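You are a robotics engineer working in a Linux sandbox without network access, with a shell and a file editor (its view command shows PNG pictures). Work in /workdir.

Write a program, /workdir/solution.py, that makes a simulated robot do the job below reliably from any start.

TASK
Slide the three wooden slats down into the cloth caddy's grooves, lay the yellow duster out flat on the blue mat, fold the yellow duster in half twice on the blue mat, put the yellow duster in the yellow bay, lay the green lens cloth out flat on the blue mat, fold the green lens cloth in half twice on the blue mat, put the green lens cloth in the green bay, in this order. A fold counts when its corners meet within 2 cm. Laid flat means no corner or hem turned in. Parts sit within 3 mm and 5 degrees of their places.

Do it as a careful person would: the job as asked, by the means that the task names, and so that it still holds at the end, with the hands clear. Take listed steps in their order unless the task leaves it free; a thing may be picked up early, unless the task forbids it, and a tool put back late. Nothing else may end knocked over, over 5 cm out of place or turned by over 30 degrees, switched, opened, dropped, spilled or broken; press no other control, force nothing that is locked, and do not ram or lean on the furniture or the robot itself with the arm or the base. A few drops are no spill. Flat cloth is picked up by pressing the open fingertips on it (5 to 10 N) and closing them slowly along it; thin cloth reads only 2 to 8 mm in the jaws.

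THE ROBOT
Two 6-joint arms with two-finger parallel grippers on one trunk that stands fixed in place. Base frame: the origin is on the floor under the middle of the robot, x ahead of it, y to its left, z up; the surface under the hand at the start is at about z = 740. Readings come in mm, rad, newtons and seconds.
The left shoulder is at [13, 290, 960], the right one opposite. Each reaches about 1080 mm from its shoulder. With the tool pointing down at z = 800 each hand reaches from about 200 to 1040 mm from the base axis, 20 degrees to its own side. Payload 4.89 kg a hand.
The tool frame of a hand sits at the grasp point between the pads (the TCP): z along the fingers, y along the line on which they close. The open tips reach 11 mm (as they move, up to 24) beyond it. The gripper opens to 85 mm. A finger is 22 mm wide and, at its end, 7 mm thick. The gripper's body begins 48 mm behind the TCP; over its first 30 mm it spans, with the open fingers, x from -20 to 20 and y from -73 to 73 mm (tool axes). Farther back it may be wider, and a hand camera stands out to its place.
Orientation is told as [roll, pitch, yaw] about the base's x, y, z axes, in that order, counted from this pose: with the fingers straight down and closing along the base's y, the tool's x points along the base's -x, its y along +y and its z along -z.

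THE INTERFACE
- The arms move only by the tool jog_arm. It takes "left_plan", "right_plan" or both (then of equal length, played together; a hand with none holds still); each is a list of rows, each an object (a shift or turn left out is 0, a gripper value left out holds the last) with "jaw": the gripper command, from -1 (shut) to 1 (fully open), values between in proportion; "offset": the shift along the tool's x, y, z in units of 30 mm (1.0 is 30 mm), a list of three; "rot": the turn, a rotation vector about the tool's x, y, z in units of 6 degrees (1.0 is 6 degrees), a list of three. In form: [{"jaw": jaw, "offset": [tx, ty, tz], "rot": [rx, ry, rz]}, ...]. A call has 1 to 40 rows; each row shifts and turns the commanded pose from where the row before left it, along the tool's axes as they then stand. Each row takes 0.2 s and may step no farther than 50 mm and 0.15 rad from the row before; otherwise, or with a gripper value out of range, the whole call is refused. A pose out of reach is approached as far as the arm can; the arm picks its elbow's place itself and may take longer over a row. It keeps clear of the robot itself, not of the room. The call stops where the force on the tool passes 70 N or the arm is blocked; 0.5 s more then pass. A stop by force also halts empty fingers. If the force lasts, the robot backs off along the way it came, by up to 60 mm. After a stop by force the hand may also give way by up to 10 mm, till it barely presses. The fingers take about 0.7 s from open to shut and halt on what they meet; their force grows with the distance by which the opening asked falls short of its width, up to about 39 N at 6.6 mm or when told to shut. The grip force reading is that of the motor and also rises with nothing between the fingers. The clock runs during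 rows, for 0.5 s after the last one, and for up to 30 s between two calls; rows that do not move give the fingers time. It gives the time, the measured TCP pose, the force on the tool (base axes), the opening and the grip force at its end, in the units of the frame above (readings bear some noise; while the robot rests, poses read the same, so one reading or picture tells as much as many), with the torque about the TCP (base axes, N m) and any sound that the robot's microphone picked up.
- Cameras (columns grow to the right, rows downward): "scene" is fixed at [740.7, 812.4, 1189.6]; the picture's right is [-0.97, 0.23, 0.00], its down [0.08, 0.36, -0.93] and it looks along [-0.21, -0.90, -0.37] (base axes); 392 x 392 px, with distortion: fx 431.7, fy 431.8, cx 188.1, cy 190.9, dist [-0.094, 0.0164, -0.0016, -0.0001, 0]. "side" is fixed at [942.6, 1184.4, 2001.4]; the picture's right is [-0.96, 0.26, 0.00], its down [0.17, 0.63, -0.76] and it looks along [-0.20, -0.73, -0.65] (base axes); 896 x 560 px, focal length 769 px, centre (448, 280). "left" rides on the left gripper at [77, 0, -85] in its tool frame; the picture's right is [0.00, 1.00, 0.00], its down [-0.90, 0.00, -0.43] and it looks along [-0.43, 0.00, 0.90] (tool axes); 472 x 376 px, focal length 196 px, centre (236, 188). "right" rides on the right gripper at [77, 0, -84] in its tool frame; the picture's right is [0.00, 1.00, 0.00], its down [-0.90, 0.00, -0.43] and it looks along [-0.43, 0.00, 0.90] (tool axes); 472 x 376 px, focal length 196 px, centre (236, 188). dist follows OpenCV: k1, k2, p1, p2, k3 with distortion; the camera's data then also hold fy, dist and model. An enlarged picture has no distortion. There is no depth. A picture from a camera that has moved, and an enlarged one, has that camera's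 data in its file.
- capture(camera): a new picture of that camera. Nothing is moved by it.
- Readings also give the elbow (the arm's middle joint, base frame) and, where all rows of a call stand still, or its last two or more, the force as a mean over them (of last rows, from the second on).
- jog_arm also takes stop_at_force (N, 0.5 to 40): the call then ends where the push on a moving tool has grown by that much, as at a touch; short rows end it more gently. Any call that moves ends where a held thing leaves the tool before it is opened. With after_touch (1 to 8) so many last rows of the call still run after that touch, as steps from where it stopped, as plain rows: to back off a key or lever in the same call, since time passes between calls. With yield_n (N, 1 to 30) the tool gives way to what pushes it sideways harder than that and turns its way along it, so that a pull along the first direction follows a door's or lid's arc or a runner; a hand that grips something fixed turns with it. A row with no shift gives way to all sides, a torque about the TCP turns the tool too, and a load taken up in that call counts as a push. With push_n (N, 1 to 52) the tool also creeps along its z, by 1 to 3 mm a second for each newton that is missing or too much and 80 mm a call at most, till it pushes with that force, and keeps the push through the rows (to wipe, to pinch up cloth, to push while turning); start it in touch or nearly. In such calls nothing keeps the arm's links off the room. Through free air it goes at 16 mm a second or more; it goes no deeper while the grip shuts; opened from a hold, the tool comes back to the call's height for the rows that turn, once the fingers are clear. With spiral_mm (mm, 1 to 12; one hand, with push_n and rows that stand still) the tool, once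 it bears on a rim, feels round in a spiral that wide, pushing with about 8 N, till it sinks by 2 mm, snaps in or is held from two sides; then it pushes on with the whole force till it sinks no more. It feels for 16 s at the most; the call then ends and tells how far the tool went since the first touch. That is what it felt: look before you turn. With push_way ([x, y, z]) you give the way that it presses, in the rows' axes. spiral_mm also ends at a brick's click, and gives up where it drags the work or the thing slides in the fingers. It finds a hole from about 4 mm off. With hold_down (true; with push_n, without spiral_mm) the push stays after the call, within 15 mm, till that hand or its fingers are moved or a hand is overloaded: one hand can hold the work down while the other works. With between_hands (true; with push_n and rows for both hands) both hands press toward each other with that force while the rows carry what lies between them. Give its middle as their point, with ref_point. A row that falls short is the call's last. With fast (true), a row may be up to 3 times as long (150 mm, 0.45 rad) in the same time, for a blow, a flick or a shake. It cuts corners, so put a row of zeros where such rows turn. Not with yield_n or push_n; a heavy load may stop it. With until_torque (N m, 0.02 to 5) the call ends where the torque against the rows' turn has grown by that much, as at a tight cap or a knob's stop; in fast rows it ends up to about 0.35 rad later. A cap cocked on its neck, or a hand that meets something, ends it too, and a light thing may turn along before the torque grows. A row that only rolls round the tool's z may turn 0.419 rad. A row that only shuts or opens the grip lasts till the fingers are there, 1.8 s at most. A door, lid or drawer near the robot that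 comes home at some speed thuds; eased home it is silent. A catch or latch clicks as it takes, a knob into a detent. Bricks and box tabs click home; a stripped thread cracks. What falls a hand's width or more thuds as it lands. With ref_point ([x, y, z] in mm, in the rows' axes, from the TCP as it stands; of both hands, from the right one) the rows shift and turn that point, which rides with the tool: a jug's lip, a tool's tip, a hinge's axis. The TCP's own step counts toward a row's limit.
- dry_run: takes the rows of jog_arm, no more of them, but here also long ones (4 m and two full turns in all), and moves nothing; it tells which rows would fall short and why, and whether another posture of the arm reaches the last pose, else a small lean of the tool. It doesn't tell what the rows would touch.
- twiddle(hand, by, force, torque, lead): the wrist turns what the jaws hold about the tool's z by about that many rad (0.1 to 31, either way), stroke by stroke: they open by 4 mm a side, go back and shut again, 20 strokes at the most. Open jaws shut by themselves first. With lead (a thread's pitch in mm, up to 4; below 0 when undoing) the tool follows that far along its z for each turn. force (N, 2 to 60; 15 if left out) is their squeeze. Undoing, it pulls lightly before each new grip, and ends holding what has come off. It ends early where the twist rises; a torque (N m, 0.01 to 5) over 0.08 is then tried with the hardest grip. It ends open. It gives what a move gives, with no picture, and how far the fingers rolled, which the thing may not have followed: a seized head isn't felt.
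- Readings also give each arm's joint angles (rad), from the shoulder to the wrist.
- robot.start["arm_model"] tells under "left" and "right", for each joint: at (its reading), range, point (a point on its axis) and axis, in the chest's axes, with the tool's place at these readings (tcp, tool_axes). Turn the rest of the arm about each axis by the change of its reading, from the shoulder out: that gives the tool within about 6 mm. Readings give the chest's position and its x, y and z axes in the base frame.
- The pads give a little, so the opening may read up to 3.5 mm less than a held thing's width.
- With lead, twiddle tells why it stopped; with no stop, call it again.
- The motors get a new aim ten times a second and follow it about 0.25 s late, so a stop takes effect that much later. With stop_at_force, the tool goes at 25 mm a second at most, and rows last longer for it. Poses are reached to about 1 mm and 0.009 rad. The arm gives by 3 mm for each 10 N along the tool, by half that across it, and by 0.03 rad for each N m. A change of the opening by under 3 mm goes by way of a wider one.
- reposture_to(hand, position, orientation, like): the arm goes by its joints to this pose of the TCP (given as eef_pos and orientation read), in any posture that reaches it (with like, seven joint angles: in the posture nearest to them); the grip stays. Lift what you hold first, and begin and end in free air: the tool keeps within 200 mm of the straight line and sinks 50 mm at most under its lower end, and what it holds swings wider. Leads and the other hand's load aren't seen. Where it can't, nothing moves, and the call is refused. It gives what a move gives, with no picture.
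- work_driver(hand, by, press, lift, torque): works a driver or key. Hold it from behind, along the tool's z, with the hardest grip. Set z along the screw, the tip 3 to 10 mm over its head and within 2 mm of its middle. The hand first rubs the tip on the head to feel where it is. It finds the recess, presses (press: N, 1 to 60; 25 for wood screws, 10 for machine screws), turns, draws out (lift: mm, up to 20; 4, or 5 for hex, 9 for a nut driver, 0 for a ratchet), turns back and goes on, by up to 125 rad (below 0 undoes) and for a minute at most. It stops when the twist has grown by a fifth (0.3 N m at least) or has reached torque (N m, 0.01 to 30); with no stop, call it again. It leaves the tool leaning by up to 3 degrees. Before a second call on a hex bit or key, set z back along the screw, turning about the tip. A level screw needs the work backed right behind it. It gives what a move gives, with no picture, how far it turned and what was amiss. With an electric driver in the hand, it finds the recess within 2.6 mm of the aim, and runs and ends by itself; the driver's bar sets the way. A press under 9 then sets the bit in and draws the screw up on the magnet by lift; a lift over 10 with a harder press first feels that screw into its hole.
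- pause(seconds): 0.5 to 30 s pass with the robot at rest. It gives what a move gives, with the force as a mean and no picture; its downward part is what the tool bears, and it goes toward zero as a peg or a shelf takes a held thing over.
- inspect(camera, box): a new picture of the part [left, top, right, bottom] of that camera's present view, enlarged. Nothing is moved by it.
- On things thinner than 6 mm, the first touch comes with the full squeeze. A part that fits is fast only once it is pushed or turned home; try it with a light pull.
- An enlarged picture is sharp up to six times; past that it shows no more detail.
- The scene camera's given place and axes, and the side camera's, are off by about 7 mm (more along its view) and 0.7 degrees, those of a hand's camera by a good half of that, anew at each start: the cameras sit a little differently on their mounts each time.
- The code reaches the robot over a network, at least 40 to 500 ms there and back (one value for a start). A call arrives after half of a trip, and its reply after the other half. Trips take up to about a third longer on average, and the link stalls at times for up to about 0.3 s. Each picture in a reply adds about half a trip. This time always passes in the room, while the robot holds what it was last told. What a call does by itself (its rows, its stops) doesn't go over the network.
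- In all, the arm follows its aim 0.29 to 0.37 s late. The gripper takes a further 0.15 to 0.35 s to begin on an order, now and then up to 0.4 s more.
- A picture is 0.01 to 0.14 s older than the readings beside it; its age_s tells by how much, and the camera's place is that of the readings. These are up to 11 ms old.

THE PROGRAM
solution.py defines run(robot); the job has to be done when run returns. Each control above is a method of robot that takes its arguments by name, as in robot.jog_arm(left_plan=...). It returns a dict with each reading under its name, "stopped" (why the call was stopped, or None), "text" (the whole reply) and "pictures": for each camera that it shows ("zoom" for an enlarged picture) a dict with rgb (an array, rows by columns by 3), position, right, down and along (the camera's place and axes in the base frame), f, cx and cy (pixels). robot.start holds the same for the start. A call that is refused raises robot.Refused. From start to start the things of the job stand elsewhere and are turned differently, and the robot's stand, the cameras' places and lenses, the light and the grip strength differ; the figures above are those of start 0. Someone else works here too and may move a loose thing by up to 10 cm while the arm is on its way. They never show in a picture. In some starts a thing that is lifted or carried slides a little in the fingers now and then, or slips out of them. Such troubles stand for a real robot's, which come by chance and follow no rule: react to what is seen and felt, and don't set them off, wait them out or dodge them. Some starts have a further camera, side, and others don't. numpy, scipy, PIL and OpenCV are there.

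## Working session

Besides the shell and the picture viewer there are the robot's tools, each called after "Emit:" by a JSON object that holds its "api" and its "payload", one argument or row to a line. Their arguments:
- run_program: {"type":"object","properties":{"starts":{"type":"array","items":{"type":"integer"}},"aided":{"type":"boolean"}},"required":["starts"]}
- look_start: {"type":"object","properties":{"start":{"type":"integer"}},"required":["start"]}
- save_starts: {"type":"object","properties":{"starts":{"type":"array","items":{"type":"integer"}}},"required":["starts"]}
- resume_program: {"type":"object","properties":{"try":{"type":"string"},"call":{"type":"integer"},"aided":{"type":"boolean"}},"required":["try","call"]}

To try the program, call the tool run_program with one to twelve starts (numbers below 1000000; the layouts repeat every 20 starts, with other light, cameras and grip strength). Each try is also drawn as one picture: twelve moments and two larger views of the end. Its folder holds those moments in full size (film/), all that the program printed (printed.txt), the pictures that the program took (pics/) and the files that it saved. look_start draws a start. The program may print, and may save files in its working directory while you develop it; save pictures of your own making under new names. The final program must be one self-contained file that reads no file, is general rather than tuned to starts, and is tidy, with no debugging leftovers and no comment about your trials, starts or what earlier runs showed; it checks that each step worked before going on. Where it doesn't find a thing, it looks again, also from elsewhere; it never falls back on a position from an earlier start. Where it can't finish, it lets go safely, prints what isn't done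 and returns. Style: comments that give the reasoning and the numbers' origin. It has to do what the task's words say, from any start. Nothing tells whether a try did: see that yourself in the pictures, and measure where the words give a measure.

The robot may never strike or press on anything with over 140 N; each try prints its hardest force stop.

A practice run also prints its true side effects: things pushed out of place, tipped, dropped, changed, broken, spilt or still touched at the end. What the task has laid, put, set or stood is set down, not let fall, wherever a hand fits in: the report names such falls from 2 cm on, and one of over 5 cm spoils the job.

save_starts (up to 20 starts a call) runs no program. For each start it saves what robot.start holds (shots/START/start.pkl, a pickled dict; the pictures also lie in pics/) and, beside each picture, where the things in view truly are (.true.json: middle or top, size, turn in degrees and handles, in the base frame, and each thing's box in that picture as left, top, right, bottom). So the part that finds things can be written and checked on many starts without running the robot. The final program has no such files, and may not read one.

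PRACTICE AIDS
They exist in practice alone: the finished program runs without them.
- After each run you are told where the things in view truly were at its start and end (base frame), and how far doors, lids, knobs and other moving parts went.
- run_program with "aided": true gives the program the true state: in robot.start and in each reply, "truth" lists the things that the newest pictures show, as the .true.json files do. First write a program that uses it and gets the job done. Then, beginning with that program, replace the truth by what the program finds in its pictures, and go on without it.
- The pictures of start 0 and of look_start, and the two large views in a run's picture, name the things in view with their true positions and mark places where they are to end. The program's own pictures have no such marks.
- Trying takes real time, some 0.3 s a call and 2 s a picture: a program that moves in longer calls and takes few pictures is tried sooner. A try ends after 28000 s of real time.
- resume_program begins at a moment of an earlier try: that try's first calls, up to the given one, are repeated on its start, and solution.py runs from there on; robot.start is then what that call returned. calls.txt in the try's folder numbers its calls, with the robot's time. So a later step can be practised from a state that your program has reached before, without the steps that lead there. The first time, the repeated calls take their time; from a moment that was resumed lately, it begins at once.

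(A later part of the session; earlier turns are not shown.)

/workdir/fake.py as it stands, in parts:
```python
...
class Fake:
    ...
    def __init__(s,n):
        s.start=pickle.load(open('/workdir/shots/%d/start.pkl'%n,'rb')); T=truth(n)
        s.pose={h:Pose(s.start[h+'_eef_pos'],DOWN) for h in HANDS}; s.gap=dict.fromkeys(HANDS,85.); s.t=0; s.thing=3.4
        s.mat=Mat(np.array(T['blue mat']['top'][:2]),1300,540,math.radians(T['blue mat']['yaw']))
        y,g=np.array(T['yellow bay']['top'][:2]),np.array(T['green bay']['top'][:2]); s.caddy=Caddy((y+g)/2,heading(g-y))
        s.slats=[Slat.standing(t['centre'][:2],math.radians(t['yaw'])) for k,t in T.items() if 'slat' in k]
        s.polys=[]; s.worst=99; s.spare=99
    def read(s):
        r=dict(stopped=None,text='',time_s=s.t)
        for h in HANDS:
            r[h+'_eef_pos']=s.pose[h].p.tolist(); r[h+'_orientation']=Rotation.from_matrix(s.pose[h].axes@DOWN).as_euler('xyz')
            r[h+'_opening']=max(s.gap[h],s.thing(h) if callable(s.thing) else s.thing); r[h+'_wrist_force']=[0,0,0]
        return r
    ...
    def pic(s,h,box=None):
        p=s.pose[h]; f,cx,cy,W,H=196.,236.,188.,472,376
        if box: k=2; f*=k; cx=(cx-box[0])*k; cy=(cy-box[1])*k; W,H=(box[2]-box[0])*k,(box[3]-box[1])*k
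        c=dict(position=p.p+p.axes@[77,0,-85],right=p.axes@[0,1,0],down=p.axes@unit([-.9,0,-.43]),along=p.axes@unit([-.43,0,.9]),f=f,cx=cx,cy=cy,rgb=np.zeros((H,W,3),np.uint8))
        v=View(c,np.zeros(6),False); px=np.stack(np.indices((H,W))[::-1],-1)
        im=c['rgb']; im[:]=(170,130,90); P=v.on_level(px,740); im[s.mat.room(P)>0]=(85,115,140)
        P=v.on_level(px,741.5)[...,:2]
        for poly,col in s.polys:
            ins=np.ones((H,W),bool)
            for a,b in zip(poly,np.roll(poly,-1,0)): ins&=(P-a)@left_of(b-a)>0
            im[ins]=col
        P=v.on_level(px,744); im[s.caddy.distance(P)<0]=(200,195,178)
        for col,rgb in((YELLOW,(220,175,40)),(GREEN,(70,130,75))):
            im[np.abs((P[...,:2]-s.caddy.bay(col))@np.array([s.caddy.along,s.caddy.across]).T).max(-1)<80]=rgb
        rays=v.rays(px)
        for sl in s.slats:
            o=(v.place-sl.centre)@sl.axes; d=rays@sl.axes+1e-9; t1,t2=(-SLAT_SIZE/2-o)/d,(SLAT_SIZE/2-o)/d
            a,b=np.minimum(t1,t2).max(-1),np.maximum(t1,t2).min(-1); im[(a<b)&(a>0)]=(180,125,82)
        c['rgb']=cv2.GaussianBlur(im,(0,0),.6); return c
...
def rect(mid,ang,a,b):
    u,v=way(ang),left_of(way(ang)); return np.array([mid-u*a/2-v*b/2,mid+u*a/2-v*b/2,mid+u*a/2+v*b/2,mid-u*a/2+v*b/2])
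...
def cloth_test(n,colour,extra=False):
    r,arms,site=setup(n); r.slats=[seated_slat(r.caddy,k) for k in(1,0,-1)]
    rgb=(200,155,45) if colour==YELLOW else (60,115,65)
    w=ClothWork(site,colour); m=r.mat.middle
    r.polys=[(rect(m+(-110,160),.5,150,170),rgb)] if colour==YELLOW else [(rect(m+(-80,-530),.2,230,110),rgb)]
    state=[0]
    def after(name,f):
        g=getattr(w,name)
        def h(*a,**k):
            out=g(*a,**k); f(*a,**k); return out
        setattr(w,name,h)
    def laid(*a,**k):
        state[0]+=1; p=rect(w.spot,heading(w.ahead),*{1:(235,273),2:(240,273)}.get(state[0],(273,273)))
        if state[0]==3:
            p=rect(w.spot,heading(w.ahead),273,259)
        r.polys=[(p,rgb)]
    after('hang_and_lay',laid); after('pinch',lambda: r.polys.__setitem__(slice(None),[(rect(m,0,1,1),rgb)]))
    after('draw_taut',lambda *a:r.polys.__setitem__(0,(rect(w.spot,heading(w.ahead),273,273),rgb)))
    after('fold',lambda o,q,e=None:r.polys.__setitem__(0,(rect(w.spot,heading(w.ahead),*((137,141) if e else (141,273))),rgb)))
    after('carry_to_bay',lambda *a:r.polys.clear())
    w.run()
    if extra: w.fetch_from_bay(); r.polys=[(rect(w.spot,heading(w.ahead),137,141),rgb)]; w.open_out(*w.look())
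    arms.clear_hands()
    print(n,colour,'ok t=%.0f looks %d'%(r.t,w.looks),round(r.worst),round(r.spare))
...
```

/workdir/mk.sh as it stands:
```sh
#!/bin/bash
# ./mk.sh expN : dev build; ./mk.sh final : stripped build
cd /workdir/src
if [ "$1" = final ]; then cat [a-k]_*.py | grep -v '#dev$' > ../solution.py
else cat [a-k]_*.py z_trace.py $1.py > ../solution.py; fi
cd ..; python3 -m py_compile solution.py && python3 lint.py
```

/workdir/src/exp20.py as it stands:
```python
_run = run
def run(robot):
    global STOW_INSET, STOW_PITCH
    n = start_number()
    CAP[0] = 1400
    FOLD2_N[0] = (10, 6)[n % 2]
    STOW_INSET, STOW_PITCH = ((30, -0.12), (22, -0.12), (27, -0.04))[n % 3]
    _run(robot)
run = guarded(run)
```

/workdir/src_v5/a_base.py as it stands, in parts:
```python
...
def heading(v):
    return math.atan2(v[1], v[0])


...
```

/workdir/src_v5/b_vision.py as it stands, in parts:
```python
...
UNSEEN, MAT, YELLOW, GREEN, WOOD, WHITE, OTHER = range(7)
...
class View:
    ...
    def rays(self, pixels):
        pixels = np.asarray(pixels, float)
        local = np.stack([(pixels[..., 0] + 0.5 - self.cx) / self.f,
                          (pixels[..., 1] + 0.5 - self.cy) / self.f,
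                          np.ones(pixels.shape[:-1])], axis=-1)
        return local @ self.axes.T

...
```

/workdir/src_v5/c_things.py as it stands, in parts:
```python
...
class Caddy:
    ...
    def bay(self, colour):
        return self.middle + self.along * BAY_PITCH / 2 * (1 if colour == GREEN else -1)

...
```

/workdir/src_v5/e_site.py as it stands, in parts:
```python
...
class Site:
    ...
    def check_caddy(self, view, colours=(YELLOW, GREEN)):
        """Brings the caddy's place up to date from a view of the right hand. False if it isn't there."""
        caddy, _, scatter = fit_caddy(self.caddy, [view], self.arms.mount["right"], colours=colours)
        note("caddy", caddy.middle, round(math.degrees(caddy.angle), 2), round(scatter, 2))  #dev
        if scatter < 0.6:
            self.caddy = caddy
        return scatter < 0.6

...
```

```bash
cd /workdir && python3 - <<'E'
s=open('fake.py').read()
s=s.replace("lambda o,q,e=None:r.polys.__setitem__(0,(rect(w.spot,heading(w.ahead),*((137,141) if e else","lambda o,q,second=None:r.polys.__setitem__(0,(rect(w.spot,heading(w.ahead),*((137,141) if second else")
s=s.replace("for col,rgb in((YELLOW,(220,175,40)),(GREEN,(70,130,75))):","for col,rgb in((YELLOW,(220,175,28)),(GREEN,(55,130,75))):")
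s=s.replace("        rays=v.rays(px)\n","        if s.inbay: im[np.abs((P[...,:2]-s.caddy.bay(s.inbay[0]))@np.array([s.caddy.along,s.caddy.across]).T).max(-1)<70]=s.inbay[1]\n        rays=v.rays(px)\n")
s=s.replace("s.polys=[];","s.polys=[]; s.inbay=None;").replace("lambda *a:r.polys.clear())","lambda *a:(r.polys.clear(),setattr(r,'inbay',(colour,rgb))))")
open('fake.py','w').write(s)
E
(python3 fake.py 0 1 2 3 4 5 6 7 8 9 2>&1 | tail -40; grep -E "stow|IN BAY|over bay" /tmp/fk/log.txt | cut -c1-150)
```

```text
   tight t=240 -4 115 [551.8 146.4 907.2] [611.6  85.9 907.9]
   tight t=240 -6 93 [547.6 147.6 897.7] [621.9 108.2 898.2]
0 2 ok t=288 looks 8 -6 23
0 3 ok t=212 looks 7 28 12
1 2 ok t=425 looks 12 12 5
1 3 ok t=168 looks 6 30 14
Traceback (most recent call last):
  File "/workdir/fake.py", line 92, in <module>
    t=time.time(); note('=====',n,c); cloth_test(n,c,c==YELLOW)
                                      ~~~~~~~~~~^^^^^^^^^^^^^^^
  File "/workdir/fake.py", line 85, in cloth_test
    w.run()
    ~~~~~^^
  File "/workdir/solution.py", line 2242, in run
    if packet and self.stow(*packet):
                  ~~~~~~~~~^^^^^^^^^
  File "/workdir/solution.py", line 2221, in stow
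    if self.carry_to_bay(outline, quad):
       ~~~~~~~~~~~~~~~~~^^^^^^^^^^^^^^^
  File "/workdir/fake.py", line 74, in h
    out=g(*a,**k); f(*a,**k); return out
  File "/workdir/solution.py", line 2148, in carry_to_bay
    self.site.see_caddy((caddy.bay(self.colour) - caddy.middle) @ caddy.along, 300, (self.colour,))
    ~~~~~~~~~~~~~~~~~~~^^^^^^^^^^^^^^^^^^^^^^^^^^^^^^^^^^^^^^^^^^^^^^^^^^^^^^^^^^^^^^^^^^^^^^^^^^^^
  File "/workdir/solution.py", line 760, in see_caddy
    raise Trouble("the caddy wasn't found again")
solution.Trouble: the caddy wasn't found again
#t=186 stow 0.0 {'right': 3.141592653589793} {'right': 0.0} 1.5707963267406466 {'right': 0.0}
#t=201 over bay [  0   0 169   0   0   0   0] 3.4
#t=211 IN BAY -21 0.97 0 [133. 134. 133. 134.] [2. 3. 3. 2.] [1. 1. 1. 1.] 0 
#t=182 stow 0.0 {'right': 3.141592653589793} {'right': 0.0} 1.5707963267658727 {'right': 0.0}
#t=197 over bay [  0   0   0 169   0   0   0] 3.4
#t=207 IN BAY -21 0.96 0 [133. 134. 133. 134.] [2. 3. 3. 3.] [1. 1. 1. 1.] 0 
#t=317 stow 0.0 {'right': 3.141592653589793} {'right': 0.0} 1.5647673477760025 {'right': 0.0}
#t=333 over bay [  0   0 169   0   0   0   0] 3.4
#t=343 IN BAY -20 0.96 0 [133. 134. 133. 134.] [2. 3. 2. 2.] [1. 1. 1. 1.] 0 
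#t=138 stow 0.0 {'right': 3.141592653589793} {'right': 0.0} 1.5626629397947704 {'right': 0.0}
#t=154 over bay [  0   0   0 169   0   0   0] 3.4
#t=164 IN BAY -20 0.96 0 [133. 134. 133. 134.] [2. 3. 2. 2.] [1. 1. 1. 1.] 0 
```

```bash
cd /workdir && grep -E "^#" /tmp/fk/log.txt | awk '/===== 1 2/{c=1} c' | grep -v " pic" | cut -c1-150 | awk '/===== 1 3/{c=1} /===== 2 2/{c=0} !c' | head -90
```

```text
#t=212 ===== 1 2
#t=4 spot [640. 124.] 214.60934811042114
#t=7 outline up 0.342 [169.3 149.6 169.3 149.6] [1.9 1.7 1.8 1.8] [1. 1. 1. 1.] 0 0
#t=7 lay False 0.2903374467676816 {'left': 0.20911593473719314, 'right': -1.3592920900748044} {'left': 0.17, 'right': 0.0} -0.35 -0.14090590692710683
#t=18 pinched ['left', 'right'] [3.4, 3.4] [3.4, 3.4]
#t=32 stretched 283 0.0
#t=48 outline up 0.86 [234.6 272.5 234.6 272.5] [1.6 2.3 2.2 1.1] [1.  1.1 1.  1. ] 0 0
#t=48 lay True -0.34967620503438024 {'left': -4.440892098500626e-16, 'right': -4.440892098500626e-16} {'left': 0.0, 'right': 0.0} 0.0 -0.0
#t=59 pinched ['left', 'right'] [3.4, 3.4] [3.4, 3.4]
#t=73 outline down 0.883 [272. 240. 272. 240.] [1.3 1.3 1.7 1.3] [0.9 1.  1.  1. ] 0 0
#t=73 lay False 0.0 {'left': 1.5707963267948966, 'right': -1.5707963267948966} {'left': 0.0, 'right': 0.0} -0.35 -0.0
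#t=83 pinched ['left', 'right'] [3.4, 3.4] [3.4, 3.4]
#t=92 stretched 283 0.0
#t=108 outline up 0.948 [272.2 258.6 272.2 258.6] [1.4 2.1 2.  2. ] [1.  1.  1.2 1. ] 0 0
#t=108 draw taut 1
#t=122 outline up 0.999 [272.5 272.5 272.5 272.5] [1.3 1.9 1.6 1.9] [1.  1.2 1.1 1. ] 0 0
#t=122 FLAT
#t=122 fold False 10 -0.3494844803422108 {'right': -1.5846242185091342e-07, 'left': -1.5846242185091342e-07} {'right': 0.0, 'left': 0.0} -0.7 [-0.8  0
#t=133 pinched ['right', 'left'] [3.4, 3.4] [3.4, 3.4]
#t=148 folded 1 [140.8 272.8 140.8 272.8] [1.8 2.  2.2 1.7] [1.1 1.  1.3 1. ] 0 0 0 miss 9
#t=148 fold True 10 0.870730296551895 {'right': 5.466802566189699e-10, 'left': 5.466802566189699e-10} {'right': 0.3, 'left': 0.17} 0.0 [-1. -0.]
#t=161 pinched ['right', 'left'] [3.4, 3.4] [3.4, 3.4]
#t=163 lying 0.0 3.4
#t=179 folded 2 [140. 137. 140. 137.] [1.4 1.3 1.7 1.7] [0.9 1.  0.9 0.9] 0 0 0 miss 7
#t=182 caddy [ 675.  -199.8] -0.48 0.63
#t=189 caddy [ 675.  -200.3] -0.76 0.65
#t=196 caddy [ 674.9 -200.1] -0.73 0.69
#t=196 TROUBLE the caddy wasn't found again
#t=204 spot [640. 127.] 215.0
#t=207 outline up 0.261 [138.9 137.  138.9 137. ] [1.2 0.6 1.7 1.5] [1.  1.3 1.  1.1] 1 0
#t=207 lay False -0.4915592308224088 {'right': 0.4860223030667363, 'left': 0.4920657434415867} {'right': 0.0, 'left': 0.17} 0.0 -0.0
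#t=218 pinched ['right', 'left'] [3.4, 3.4] [3.4, 3.4]
#t=232 stretched 283 0.0
#t=250 outline up 1.0 [272. 272. 272. 272.] [1.3 1.3 1.7 1.3] [0.9 0.9 1.  1. ] 0 0
#t=250 FLAT
#t=250 fold False 10 0.0 {'right': 0.0, 'left': 0.0} {'right': 0.0, 'left': 0.0} -0.7 [-0.8  0.6]
#t=261 pinched ['right', 'left'] [3.4, 3.4] [3.4, 3.4]
#t=276 folded 1 [140.8 272.8 140.8 272.8] [1.8 2.  2.2 1.7] [1.1 1.  1.3 1. ] 0 0 0 miss 9
#t=276 fold True 10 0.8707302965519101 {'right': 5.46665157585835e-10, 'left': 5.46665157585835e-10} {'right': 0.3, 'left': 0.17} 0.0 [-1. -0.]
#t=289 pinched ['right', 'left'] [3.4, 3.4] [3.4, 3.4]
#t=291 lying 0.0 3.4
#t=307 folded 2 [140. 137. 140. 137.] [1.4 1.3 1.7 1.7] [0.9 1.  0.9 0.9] 0 0 0 miss 7
#t=310 caddy [ 674.9 -200.1] -0.73 0.69
#t=317 caddy [ 675.  -199.6] -0.35 0.58
#t=317 stow 0.0 {'right': 3.141592653589793} {'right': 0.0} 1.5647673477760025 {'right': 0.0}
#t=328 pinched ['right'] [3.4] [3.4]
#t=333 over bay [  0   0 169   0   0   0   0] 3.4
#t=343 IN BAY -20 0.96 0 [133. 134. 133. 134.] [2. 3. 2. 2.] [1. 1. 1. 1.] 0 
#t=343 FETCH True
#t=355 pinched ['left'] [3.4] [3.4]
#t=371 OPEN OUT
#t=371 lay False 1.5632349231718639 {'right': -8.881784197001252e-16, 'left': -8.881784197001252e-16} {'right': 0.17, 'left': 0.3} 0.0 -0.0
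#t=389 pinched ['right', 'left'] [3.4, 3.4] [3.4, 3.4]
#t=405 stretched 283 0.0
#t=168 ===== 2 2
#t=5 spot [571. 145.] 215.96394735506772
#t=7 outline up 0.342 [169.4 149.5 169.4 149.5] [1.8 1.9 1.8 1.9] [1. 1. 1. 1.] 0 0
#t=7 lay False 0.29157872814467733 {'left': 0.20809376325862128, 'right': -1.3592273032336708} {'left': 0.17, 'right': 0.0} -0.35 -0.0
#t=18 pinched ['left', 'right'] [3.4, 3.4] [3.4, 3.4]
#t=33 stretched 283 0.0
#t=49 outline up 0.86 [234.6 272.5 234.6 272.5] [1.6 2.3 2.2 1.1] [1.  1.1 1.  1. ] 0 0
#t=49 lay True -0.3496761858488959 {'left': 0.0, 'right': 0.0} {'left': 0.0, 'right': 0.0} 0.0 -0.0
#t=60 pinched ['left', 'right'] [3.4, 3.4] [3.4, 3.4]
#t=73 outline down 0.883 [272. 240. 272. 240.] [1.3 1.3 1.7 1.3] [0.9 1.  1.  1. ] 0 0
#t=73 lay False 0.0 {'left': 1.5707963267948966, 'right': -1.5707963267948966} {'left': 0.0, 'right': 0.0} 0.0 -0.0
#t=84 pinched ['left', 'right'] [3.4, 3.4] [3.4, 3.4]
#t=93 stretched 283 0.0
#t=108 outline up 0.949 [258. 272. 258. 272.] [1.3 1.3 1.7 1.3] [1.  0.9 1.  1. ] 0 0
#t=108 draw taut 0
#t=121 outline up 1.0 [272. 272. 272. 272.] [1.3 1.3 1.7 1.3] [0.9 0.9 1.  1. ] 0 0
#t=121 FLAT
#t=121 fold False 10 0.0 {'right': 0.0, 'left': 0.0} {'right': 0.0, 'left': 0.0} -0.7 [-0.8  0.6]
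#t=132 pinched ['right', 'left'] [3.4, 3.4] [3.4, 3.4]
#t=147 folded 1 [140.8 272.8 140.8 272.8] [1.8 2.  2.2 1.7] [1.1 1.  1.3 1. ] 0 0 0 miss 9
#t=147 fold True 10 0.8707307064420773 {'right': -2.2023696644168922e-07, 'left': -2.2023696644168922e-07} {'right': 0.3, 'left': 0.17} 0.0 [-1. -0.]
#t=160 pinched ['right', 'left'] [3.4, 3.4] [3.4, 3.4]
#t=162 lying 0.0 3.4
#t=178 folded 2 [140. 137. 140. 137.] [1.4 1.3 1.7 1.7] [0.9 1.  0.9 0.9] 0 0 0 miss 7
#t=181 caddy [ 540.  -180.5] 0.93 0.8
#t=188 caddy [ 539.9 -180.4] 0.95 0.8
#t=195 caddy [ 540.  -180.3] 1.07 0.72
#t=195 TROUBLE the caddy wasn't found again
#t=203 spot [571. 145.] 215.95906543216967
#t=206 outline up 0.259 [139. 136. 139. 136.] [1.7 0.7 1.5 1.3] [1.  1.3 1.  1.3] 1 0
#t=206 lay False -0.4862835358308204 {'right': 0.5008504831498297, 'left': 0.490779348082671} {'right': 0.0, 'left': 0.17} 0.0 -0.0
#t=217 pinched ['right', 'left'] [3.4, 3.4] [3.4, 3.4]
#t=231 stretched 283 0.0
#t=249 outline up 1.0 [272. 272. 272. 272.] [1.3 1.3 1.7 1.3] [0.9 0.9 1.  1. ] 0 0
#t=249 FLAT
#t=249 fold False 10 0.0 {'right': 0.0, 'left': 0.0} {'right': 0.0, 'left': 0.0} -0.7 [-0.8  0.6]
```

```bash
cd /workdir && grep -h "^#.* caddy" runs/029*/log.txt runs/03*/log.txt | awk '{print $NF}' | sort -n | awk '{a[NR]=$1} END{print NR,a[1],a[int(NR/2)],a[int(NR*.95)],a[NR-2],a[NR-1],a[NR]}'; sed -i 's/if scatter < 0.6:/if scatter < 0.9:/; s/return scatter < 0.6/return scatter < 0.9/' src/e_site.py; ./mk.sh exp20; for i in 2 3 4 5 6 7 8 9 10 11 12 13 14 15 16 17 18 19; do python3 fake.py $i 2>&1 | grep -v tight | tr '\n' ' '; grep -E "stow" /tmp/fk/log.txt | sed -E 's/([0-9]\.[0-9]{2})[0-9e-]+/\1/g' | cut -c7-90 | tr '\n' ' '; echo; done
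```

```text
169 0.04 0.17 0.3 0.46 0.58 0.61
unused globals []
unknown attrs ['hand']
unused attrs ['above', 'apply', 'loss', 'misfit', 'mix', 'nips_at', 'offer', 'outlines', 'placed', 'wood_within']
2374 lines; longest 192
2 2 ok t=288 looks 8 10 2 2 3 ok t=216 looks 7 13 2  stow 0.0 {'right': 3.14} {'right': 0.0} 1.58 {'right': 0.0}  stow 0.0 {'right': 3.14} {'right': 0.0} 1.58 {'right': 0.0} 
3 2 ok t=290 looks 8 7 11 3 3 ok t=215 looks 7 13 0  stow 0.0 {'right': 3.14} {'right': 0.0} 1.58 {'right': 0.0}  stow 0.0 {'right': 3.14} {'right': 0.0} 1.58 {'right': 0.0} 
4 2 ok t=330 looks 9 -1 7 4 3 ok t=210 looks 7 22 15  stow 0.0 {'right': 3.14} {'right': 0.0} 1.55 {'right': 0.0}  stow 0.0 {'right': 3.14} {'right': 0.0} 1.55 {'right': 0.0} 
5 2 ok t=296 looks 8 -1 3 5 3 ok t=210 looks 7 22 21  stow 0.0 {'right': 3.14} {'right': 0.0} 1.55 {'right': 0.0}  stow 0.0 {'right': 3.14} {'right': 0.0} 1.54 {'right': 0.0} 
6 2 ok t=287 looks 8 -3 7 6 3 ok t=209 looks 7 22 29  stow 0.0 {'right': 3.14} {'right': 0.0} 1.57 {'right': 0.0}  stow 0.0 {'right': 3.14} {'right': 0.0} 1.57 {'right': 0.0} 
7 2 ok t=286 looks 8 12 12 7 3 ok t=230 looks 7 8 1  stow 0.0 {'right': 3.14} {'right': 0.0} 1.57 {'right': 0.0}  stow 0.0 {'right': 3.14} {'right': 0.0} 1.57 {'right': 0.0} 
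8 2 ok t=288 looks 8 -1 12 8 3 ok t=217 looks 7 13 2  stow 0.0 {'right': 3.14} {'right': 0.0} 1.55 {'right': 0.0}  stow 0.0 {'right': 3.14} {'right': 0.0} 1.54 {'right': 0.0} 
9 2 ok t=282 looks 8 -4 9 9 3 ok t=215 looks 7 13 2  stow 0.0 {'right': 3.14} {'right': 0.0} 1.56 {'right': 0.0}  stow 0.0 {'right': 3.14} {'right': 0.0} 1.56 {'right': 0.0} 
10 2 ok t=290 looks 8 7 7 10 3 ok t=217 looks 7 7 0  stow 0.0 {'right': 3.14} {'right': 0.0} 1.57 {'right': 0.0}  stow 0.0 {'right': 3.14} {'right': 0.0} 1.57 {'right': 0.0} 
11 2 ok t=293 looks 8 -4 10 11 3 ok t=209 looks 7 29 12  stow 0.0 {'right': 3.14} {'right': 0.0} 1.57 {'right': 0.0}  stow 0.0 {'right': 3.14} {'right': 0.0} 1.57 {'right': 0.0} 
12 2 ok t=287 looks 8 -3 7 12 3 ok t=209 looks 7 22 29  stow 0.0 {'right': 3.14} {'right': 0.0} 1.57 {'right': 0.0}  stow 0.0 {'right': 3.14} {'right': 0.0} 1.57 {'right': 0.0} 
13 2 ok t=289 looks 8 -6 23 13 3 ok t=212 looks 7 28 12  stow 0.0 {'right': 3.14} {'right': 0.0} 1.57 {'right': 0.0}  stow 0.0 {'right': 3.14} {'right': 0.0} 1.57 {'right': 0.0} 
14 2 ok t=282 looks 8 -4 12 14 3 ok t=216 looks 7 13 2  stow 0.0 {'right': 3.14} {'right': 0.0} 1.57 {'right': 0.0}  stow 0.0 {'right': 3.14} {'right': 0.0} 1.57 {'right': 0.0} 
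15 2 ok t=289 looks 8 -6 23 15 3 ok t=212 looks 7 28 12  stow 0.0 {'right': 3.14} {'right': 0.0} 1.57 {'right': 0.0}  stow 0.0 {'right': 3.14} {'right': 0.0} 1.57 {'right': 0.0} 
16 2 ok t=289 looks 8 -4 23 16 3 ok t=212 looks 7 29 12  stow 0.0 {'right': 3.14} {'right': 0.0} 1.57 {'right': 0.0}  stow 0.0 {'right': 3.14} {'right': 0.0} 1.57 {'right': 0.0} 
Still running in the background as job /tmp/bash_jobs.1000/b941d8b676be (pid 11297).
```

```bash
cd /workdir && kill -- -$(cat /tmp/bash_jobs.1000/b941d8b676be/pid) 2>/dev/null; sed 's/CAP\[0\] = 1400/CAP[0] = 8; note(_time.time())/' src/exp20.py > src/exp21.py; ./mk.sh exp21
```

```text
unused globals []
unknown attrs ['hand']
unused attrs ['above', 'apply', 'loss', 'misfit', 'mix', 'nips_at', 'offer', 'outlines', 'placed', 'wood_within']
2374 lines; longest 192
```

Emit:
{"api": "run_program", "payload": {
  "starts": [0],
  "aided": true
}}

```text
start 0: the program ran to its end; ended at 11 s after 7 calls; force stops 0; side effects: none; picture: runs/032_start0/film.png
truly, at the start (base frame, mm): cloth caddy middle [635.0, -200.0, 760.0], turned -90.0 degrees; caddy slat middle [497.0, 8.0, 763.0], turned -134.0 degrees; caddy slat middle [701.0, 105.0, 763.0], turned 88.0 degrees; caddy slat middle [633.0, 29.0, 763.0], turned 88.0 degrees; yellow duster middle [554.0, 263.0, 754.0]; blue mat top [670.0, 100.0, 740.0], turned 90.0 degrees; yellow bay top [541.0, -200.0, 744.0], turned 0.0 degrees; green lens cloth middle [592.0, -436.0, 756.0]; green bay top [729.0, -200.0, 744.0], turned 0.0 degrees
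truly, at the end (base frame, mm): cloth caddy middle [635.0, -200.0, 760.0], turned -90.0 degrees; caddy slat middle [497.0, 8.0, 763.0], turned -134.0 degrees; caddy slat middle [701.0, 105.0, 763.0], turned 88.0 degrees; caddy slat middle [633.0, 29.0, 763.0], turned 88.0 degrees; yellow duster middle [554.0, 263.0, 754.0]; blue mat top [670.0, 100.0, 740.0], turned 90.0 degrees; yellow bay top [541.0, -200.0, 744.0], turned 0.0 degrees; green lens cloth middle [592.0, -436.0, 756.0]; green bay top [729.0, -200.0, 744.0], turned 0.0 degrees
EXC TimeoutError('time cap')
```

Emit:
{"api": "run_program", "payload": {
  "starts": [1],
  "aided": true
}}

```text
start 1: the program ran to its end; ended at 11 s after 7 calls; force stops 0; side effects: none; picture: runs/033_start1/film.png
truly, at the start (base frame, mm): cloth caddy middle [675.0, -200.0, 760.0], turned -91.0 degrees; caddy slat middle [531.0, 82.0, 763.0], turned -120.0 degrees; caddy slat middle [659.0, 37.0, 763.0], turned -116.0 degrees; caddy slat middle [820.0, 39.0, 763.0], turned -131.0 degrees; yellow duster middle [605.0, 215.0, 756.0]; blue mat top [720.0, 50.0, 740.0], turned 90.0 degrees; yellow bay top [581.0, -199.0, 744.0], turned -1.0 degrees; green lens cloth middle [642.0, -486.0, 756.0]; green bay top [769.0, -201.0, 744.0], turned -1.0 degrees
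truly, at the end (base frame, mm): cloth caddy middle [675.0, -200.0, 760.0], turned -91.0 degrees; caddy slat middle [531.0, 82.0, 763.0], turned -120.0 degrees; caddy slat middle [659.0, 37.0, 763.0], turned -116.0 degrees; caddy slat middle [820.0, 39.0, 763.0], turned -131.0 degrees; yellow duster middle [605.0, 215.0, 756.0]; blue mat top [720.0, 50.0, 740.0], turned 90.0 degrees; yellow bay top [581.0, -199.0, 744.0], turned -1.0 degrees; green lens cloth middle [642.0, -486.0, 756.0]; green bay top [769.0, -201.0, 744.0], turned -1.0 degrees
EXC TimeoutError('time cap')
```

```bash
cd /workdir; head -1 runs/03[23]*/log.txt; ./mk.sh exp20
```

```text
==> runs/032_start0/log.txt <==
#t=0 1797916624.9560113

==> runs/033_start1/log.txt <==
#t=0 1797916686.9153564
unused globals []
unknown attrs ['hand']
unused attrs ['above', 'apply', 'loss', 'misfit', 'mix', 'nips_at', 'offer', 'outlines', 'placed', 'wood_within']
2374 lines; longest 192
```

```bash
cd /workdir && python3 ev.py 031; python3 ev.py 030
```

```text
031_start160 
   [145]35|71|99 FLAT | F1:3 |(4.3) F1:15 R| F1:13 |(3.9) F1:2 R| F1:22 R| F1:19 |(3.7) F1:67 Rx F1:143 Rx F1:68 OPEN |94|v82|97|v82|99 FLAT | F1:5 |(1.7) F1:33 Rx F1:27 Rx F1:48 OPEN |
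031_start161 
   [176]33|86|96|v82|97^1399~100|v78|99 FLAT | F1:3  <NO FOLD PLAN>  F1:4 |(5.1) F1:10 R| F1:17 R| F1:31 OPEN |42|84|99^8100 FLAT | F1:18 |(4.9)
031_start162 
   [164]36|65|74|85|v73^13v75|93|v83|90|v77^12v80|100 FLAT | F1:2 |(10.3) F1:2 R| F1:14 R| F1:16 |(2.6) F1:17 R| F1:26 R| F1:4 |(2.0) F2:11 
031_start163 
   [146]35|76|98 FLAT | F1:10 |(2.9) F1:2 R| F1:9 R| F1:17 |(3.4) F1:38 Rx F1:8 Rx F1:3 |(2.8) F1:8 R| F1:26 R| F1:23 |(3.6) F1:2 Rx F1:45 R| F1:35 |(3.0) F1:44 R| F1:49 R| F1:48 OPEN x54|48|44|
031_start164 
   [138]33x33|87|v71^9v72|100^9100~100 FLAT | F1:6 |(4.2) F1:7 R| F1:15 R| F1:11 |(3.0) F1:23 Rx F1:26 Rx F1:31 OPEN |90|v64|98^13100|v74^26v80x80|98^2998|v82^21v84|99^11
031_start165 
   [140]35x35|80|98|v77x77| <LOST> 47|93|v83^9v83|100 FLAT | F1:5 |(4.2) F1:5 R| F1:9 |(4.9) F1:1 Rx F1:23 Rx F1:11 OPEN |91|v72x74|98 FLAT | F1:10 R| F1:11 |(3.8) F2:30 
031_start166 
   [250]35|83|99 FLAT | F1:1 |(3.8) F1:12 R| F1:13 |(1.8) F1:13 R| F1:11 |(6.4) F1:24 Rx F1:35 Rx F1:41 OPEN |96^1198~98~98 FLAT | F1:17 R| F1:30 R| F1:35 OPEN |98~99 FLAT | F1:19 R| F1:24 R
031_start167 
   [137]35|83|98|v78|100 FLAT | F1:6 |(9.0) F1:8 R| F1:8 |(2.7) F1:4 |(4.6) F1:6 R| F1:1 |(3.7) F1:6 Rx F1:3 Rx F1:7 |(3.8) F1:6 R| F1:12 R| F1:4 |(1.3) F1:14 R| F1:55 R| F1:69 |(1.9) F1:78 R| F1:40 R| F1:97 OPEN |
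031_start168 
   [155]35|86|v82^9v82|99 FLAT | F1:3 |(10.3) F1:8 R| F1:15 R| F1:11 |(3.1) F1:5 |(3.9) F1:3 R| F1:17 R| F1:28 |(2.0) F1:26 Rx F1:67 Rx F1:76 OPEN |50|63|88|v72^14v74|96^1298
031_start169 
   [186]35|84|98^1298^16100 FLAT | F1:1 |(3.3) F1:4 |(5.7) F1:8 R| F1:11 R| F1:23 |(2.5) F1:32 R| F1:26 R| F1:30 |(3.1) F1:43 Rx F1:37 Rx F1:39 OPEN |46|94^1994|v82|100^9100 FLAT |
031_start170 
   [140]35|92|v85|100 FLAT | F1:7 |(4.9) F1:1 |(4.2) F1:6 R| F1:19 R| F1:13 |(3.4) F1:18 R| F1:12 Rx F1:9 |(4.1) F1:20 R| F1:25 R| F1:30 OPEN x54|58|63|93~94~93^994|v79|
031_start171 
   [160]39|86|100 FLAT | F1:5 |(2.5) F1:15 Rx F1:10 Rx F1:7 OPEN |52|100 FLAT | F1:3 |(3.5) F1:17 R| F1:71 R| F1:78 OPEN x57|96|v86|99 FLAT | F1:10 |(8.6) F1:1 R| F1:27 R| F1:25 
030_start140 
   [132]35|81|98|v78|99 FLAT | F1:3 |(0.0) F2:5 ! BAY(0,0.094)@372 
   [378]27!44|72|72|99|v76|97|v70| <LOST> 29|65|95|v69|73x70|67|82|95|v82|98|v76|98|v72|81|76|v62|62|57|67!60|94|
030_start141 
   [158]33|44|46|52|97|v81|99x98|98|v74|98|v84x85|95|v79|99 FLAT | F1:5 |(0.0) F2:12 ! BAY(0,0.141)@829 
   [836]27!41|57|97|v80|99|v85|100 FLAT | F1:5 |(0.0) F1:17 OPEN |49|55|98 FLAT | F1:3 |(0.0) F2:8 ! BAY(0,0.092)@1394 
030_start142 
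   [177]36|86|99 FLAT | F1:9 |(0.0) F2:7 ! BAY(0,0.065)@378 
   [385]27!46|83|96|v77|100 FLAT | F1:5 |(0.0) F1:21 OPEN |57|98~99|v81|100 FLAT | F1:13 |(0.0) F2:8 ! BAY(0,0.228)@938  <FETCH True> !23|86|v71| <LOST> 41 <TRAVEL STOPPED a pose>  <TRAVEL STOPPED a pose>  <TRAVEL STOPPED a pose>  <TROUBLE a free move wa> 
   [1131]42|72|74|98 FLAT | F1:11 |(0.0) F2:6 ! BAY(0,0.421)@1368  <FETCH True> !
030_start143 
   [145]35|80|97|v85|98~98~100 FLAT | F1:3 |(0.0) F2:4 ! BAY(2475,0.238)@445  <FETCH True> !30|68|74|77|80|v52x50|99x98|97|v82|99|v77|98|v80|100|v77|98|v78|96|v76|98 FLAT | F1:5 |(0.0) F1:7 OPEN |52|57|96|v75
030_start144 
   [164]33 <TRAVEL STOPPED a pose>  <TRAVEL STOPPED a pose>  <TROUBLE a free move wa> 
   [214]33 <TRAVEL STOPPED a pose>  <TRAVEL STOPPED a pose>  <TROUBLE a free move wa> 
   [264]33 <TRAVEL STOPPED a pose>  <TRAVEL STOPPED a pose>  <TROUBLE a free move wa> 
030_start145 
   [138]35|71|99|v80|100 FLAT | F1:3 |(0.0) F2:9 ! BAY(0,0.026)@386 
   [392]27!55|99 FLAT | F1:5 |(0.0) F1:5 OPEN |90|v82|100 FLAT | F1:7 OPEN |41| <LOST> 44x44|78|98|v81|99 FLAT | F1:5 |(0.0) F1:1 OPEN |54|96|v77|97~99 FLAT | F1:15 |(0.02) F1:22 OPEN |84|84x85|86|v76| <LOST> 97|v79
030_start146 
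   [146]35|85|97|v85|101 FLAT | F1:2 |(0.0) F1:3 OPEN |46| <LOST> 38!37|59|97|v81|97|v73|98|v79|99|v83|96|v80|96|v76|98~99 FLAT | F1:5 |(0.0) F2:8 ! BAY(0,0.181)@1083  <FETCH True> !24|32|27|45|59|97|v74|98|
030_start147 
   [128]35|78|99 FLAT | F1:3 |(0.0) F2:11 ! BAY(0,0.317)@304  <FETCH True> !31|74|97|v81|100~101 FLAT | F1:6 OPEN |49|93|v82|99|v83|96|v75|96|v76|97|v73|87|v72|76|94|v83|100 FLAT | F1:6 |(0.0) F2:8 ! BAY(0,0.098)@1159 
   [1164]27! <TRAVEL STOPPED a pose> 42|77|99|v82|100|v77|
030_start148 
   [122]36|87|v84|101 FLAT | F1:6 |(0.0) F1:6 OPEN |40|62| <LOST> 34|57|84|94|v82|98|v84|96|v81|99 FLAT | F1:42 OPEN |41|49|46|50|49!45|43|53x53|48|81|89|v70x73|98 FLAT | F1:10 |(0.0) F2:10 ! BAY(0,0.134)@1329 
   [1335]27!38|
030_start149 
   [128]36|84|101 FLAT | F1:9 |(0.0) F1:42 OPEN |92|v81x82|100|v83x81x80|89|v64|84|87x86|78|v81|100 FLAT | F1:7 |(0.0) F1:4 OPEN |54| <LOST> 38!36x34!25!38|45|46!32!30!30!36x36|46|88|v74|92|v82x82|86|v75|
030_start151 
   [146]39|86|98|v78|98|v85|100|v78|99x99|99|v82|100|v75|98|v66x65|99|v81|99|v77|98|v79|99|v78|97|v74|98|v78|99|v74|100|v78x77|93|v83|99|v80|
030_start152 
   [160]35x35x36|83|90|v72|100|v76|98~99 FLAT | F1:6 |(0.0) F1:9 OPEN |50|89|v64|76|97|v80|98 FLAT | F1:5 |(0.0) F1:5 OPEN |49|81|95|v78x78|99 FLAT | F1:15 |(0.0) F1:13 OPEN |55|66|96|v77|98|v72|97|
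```

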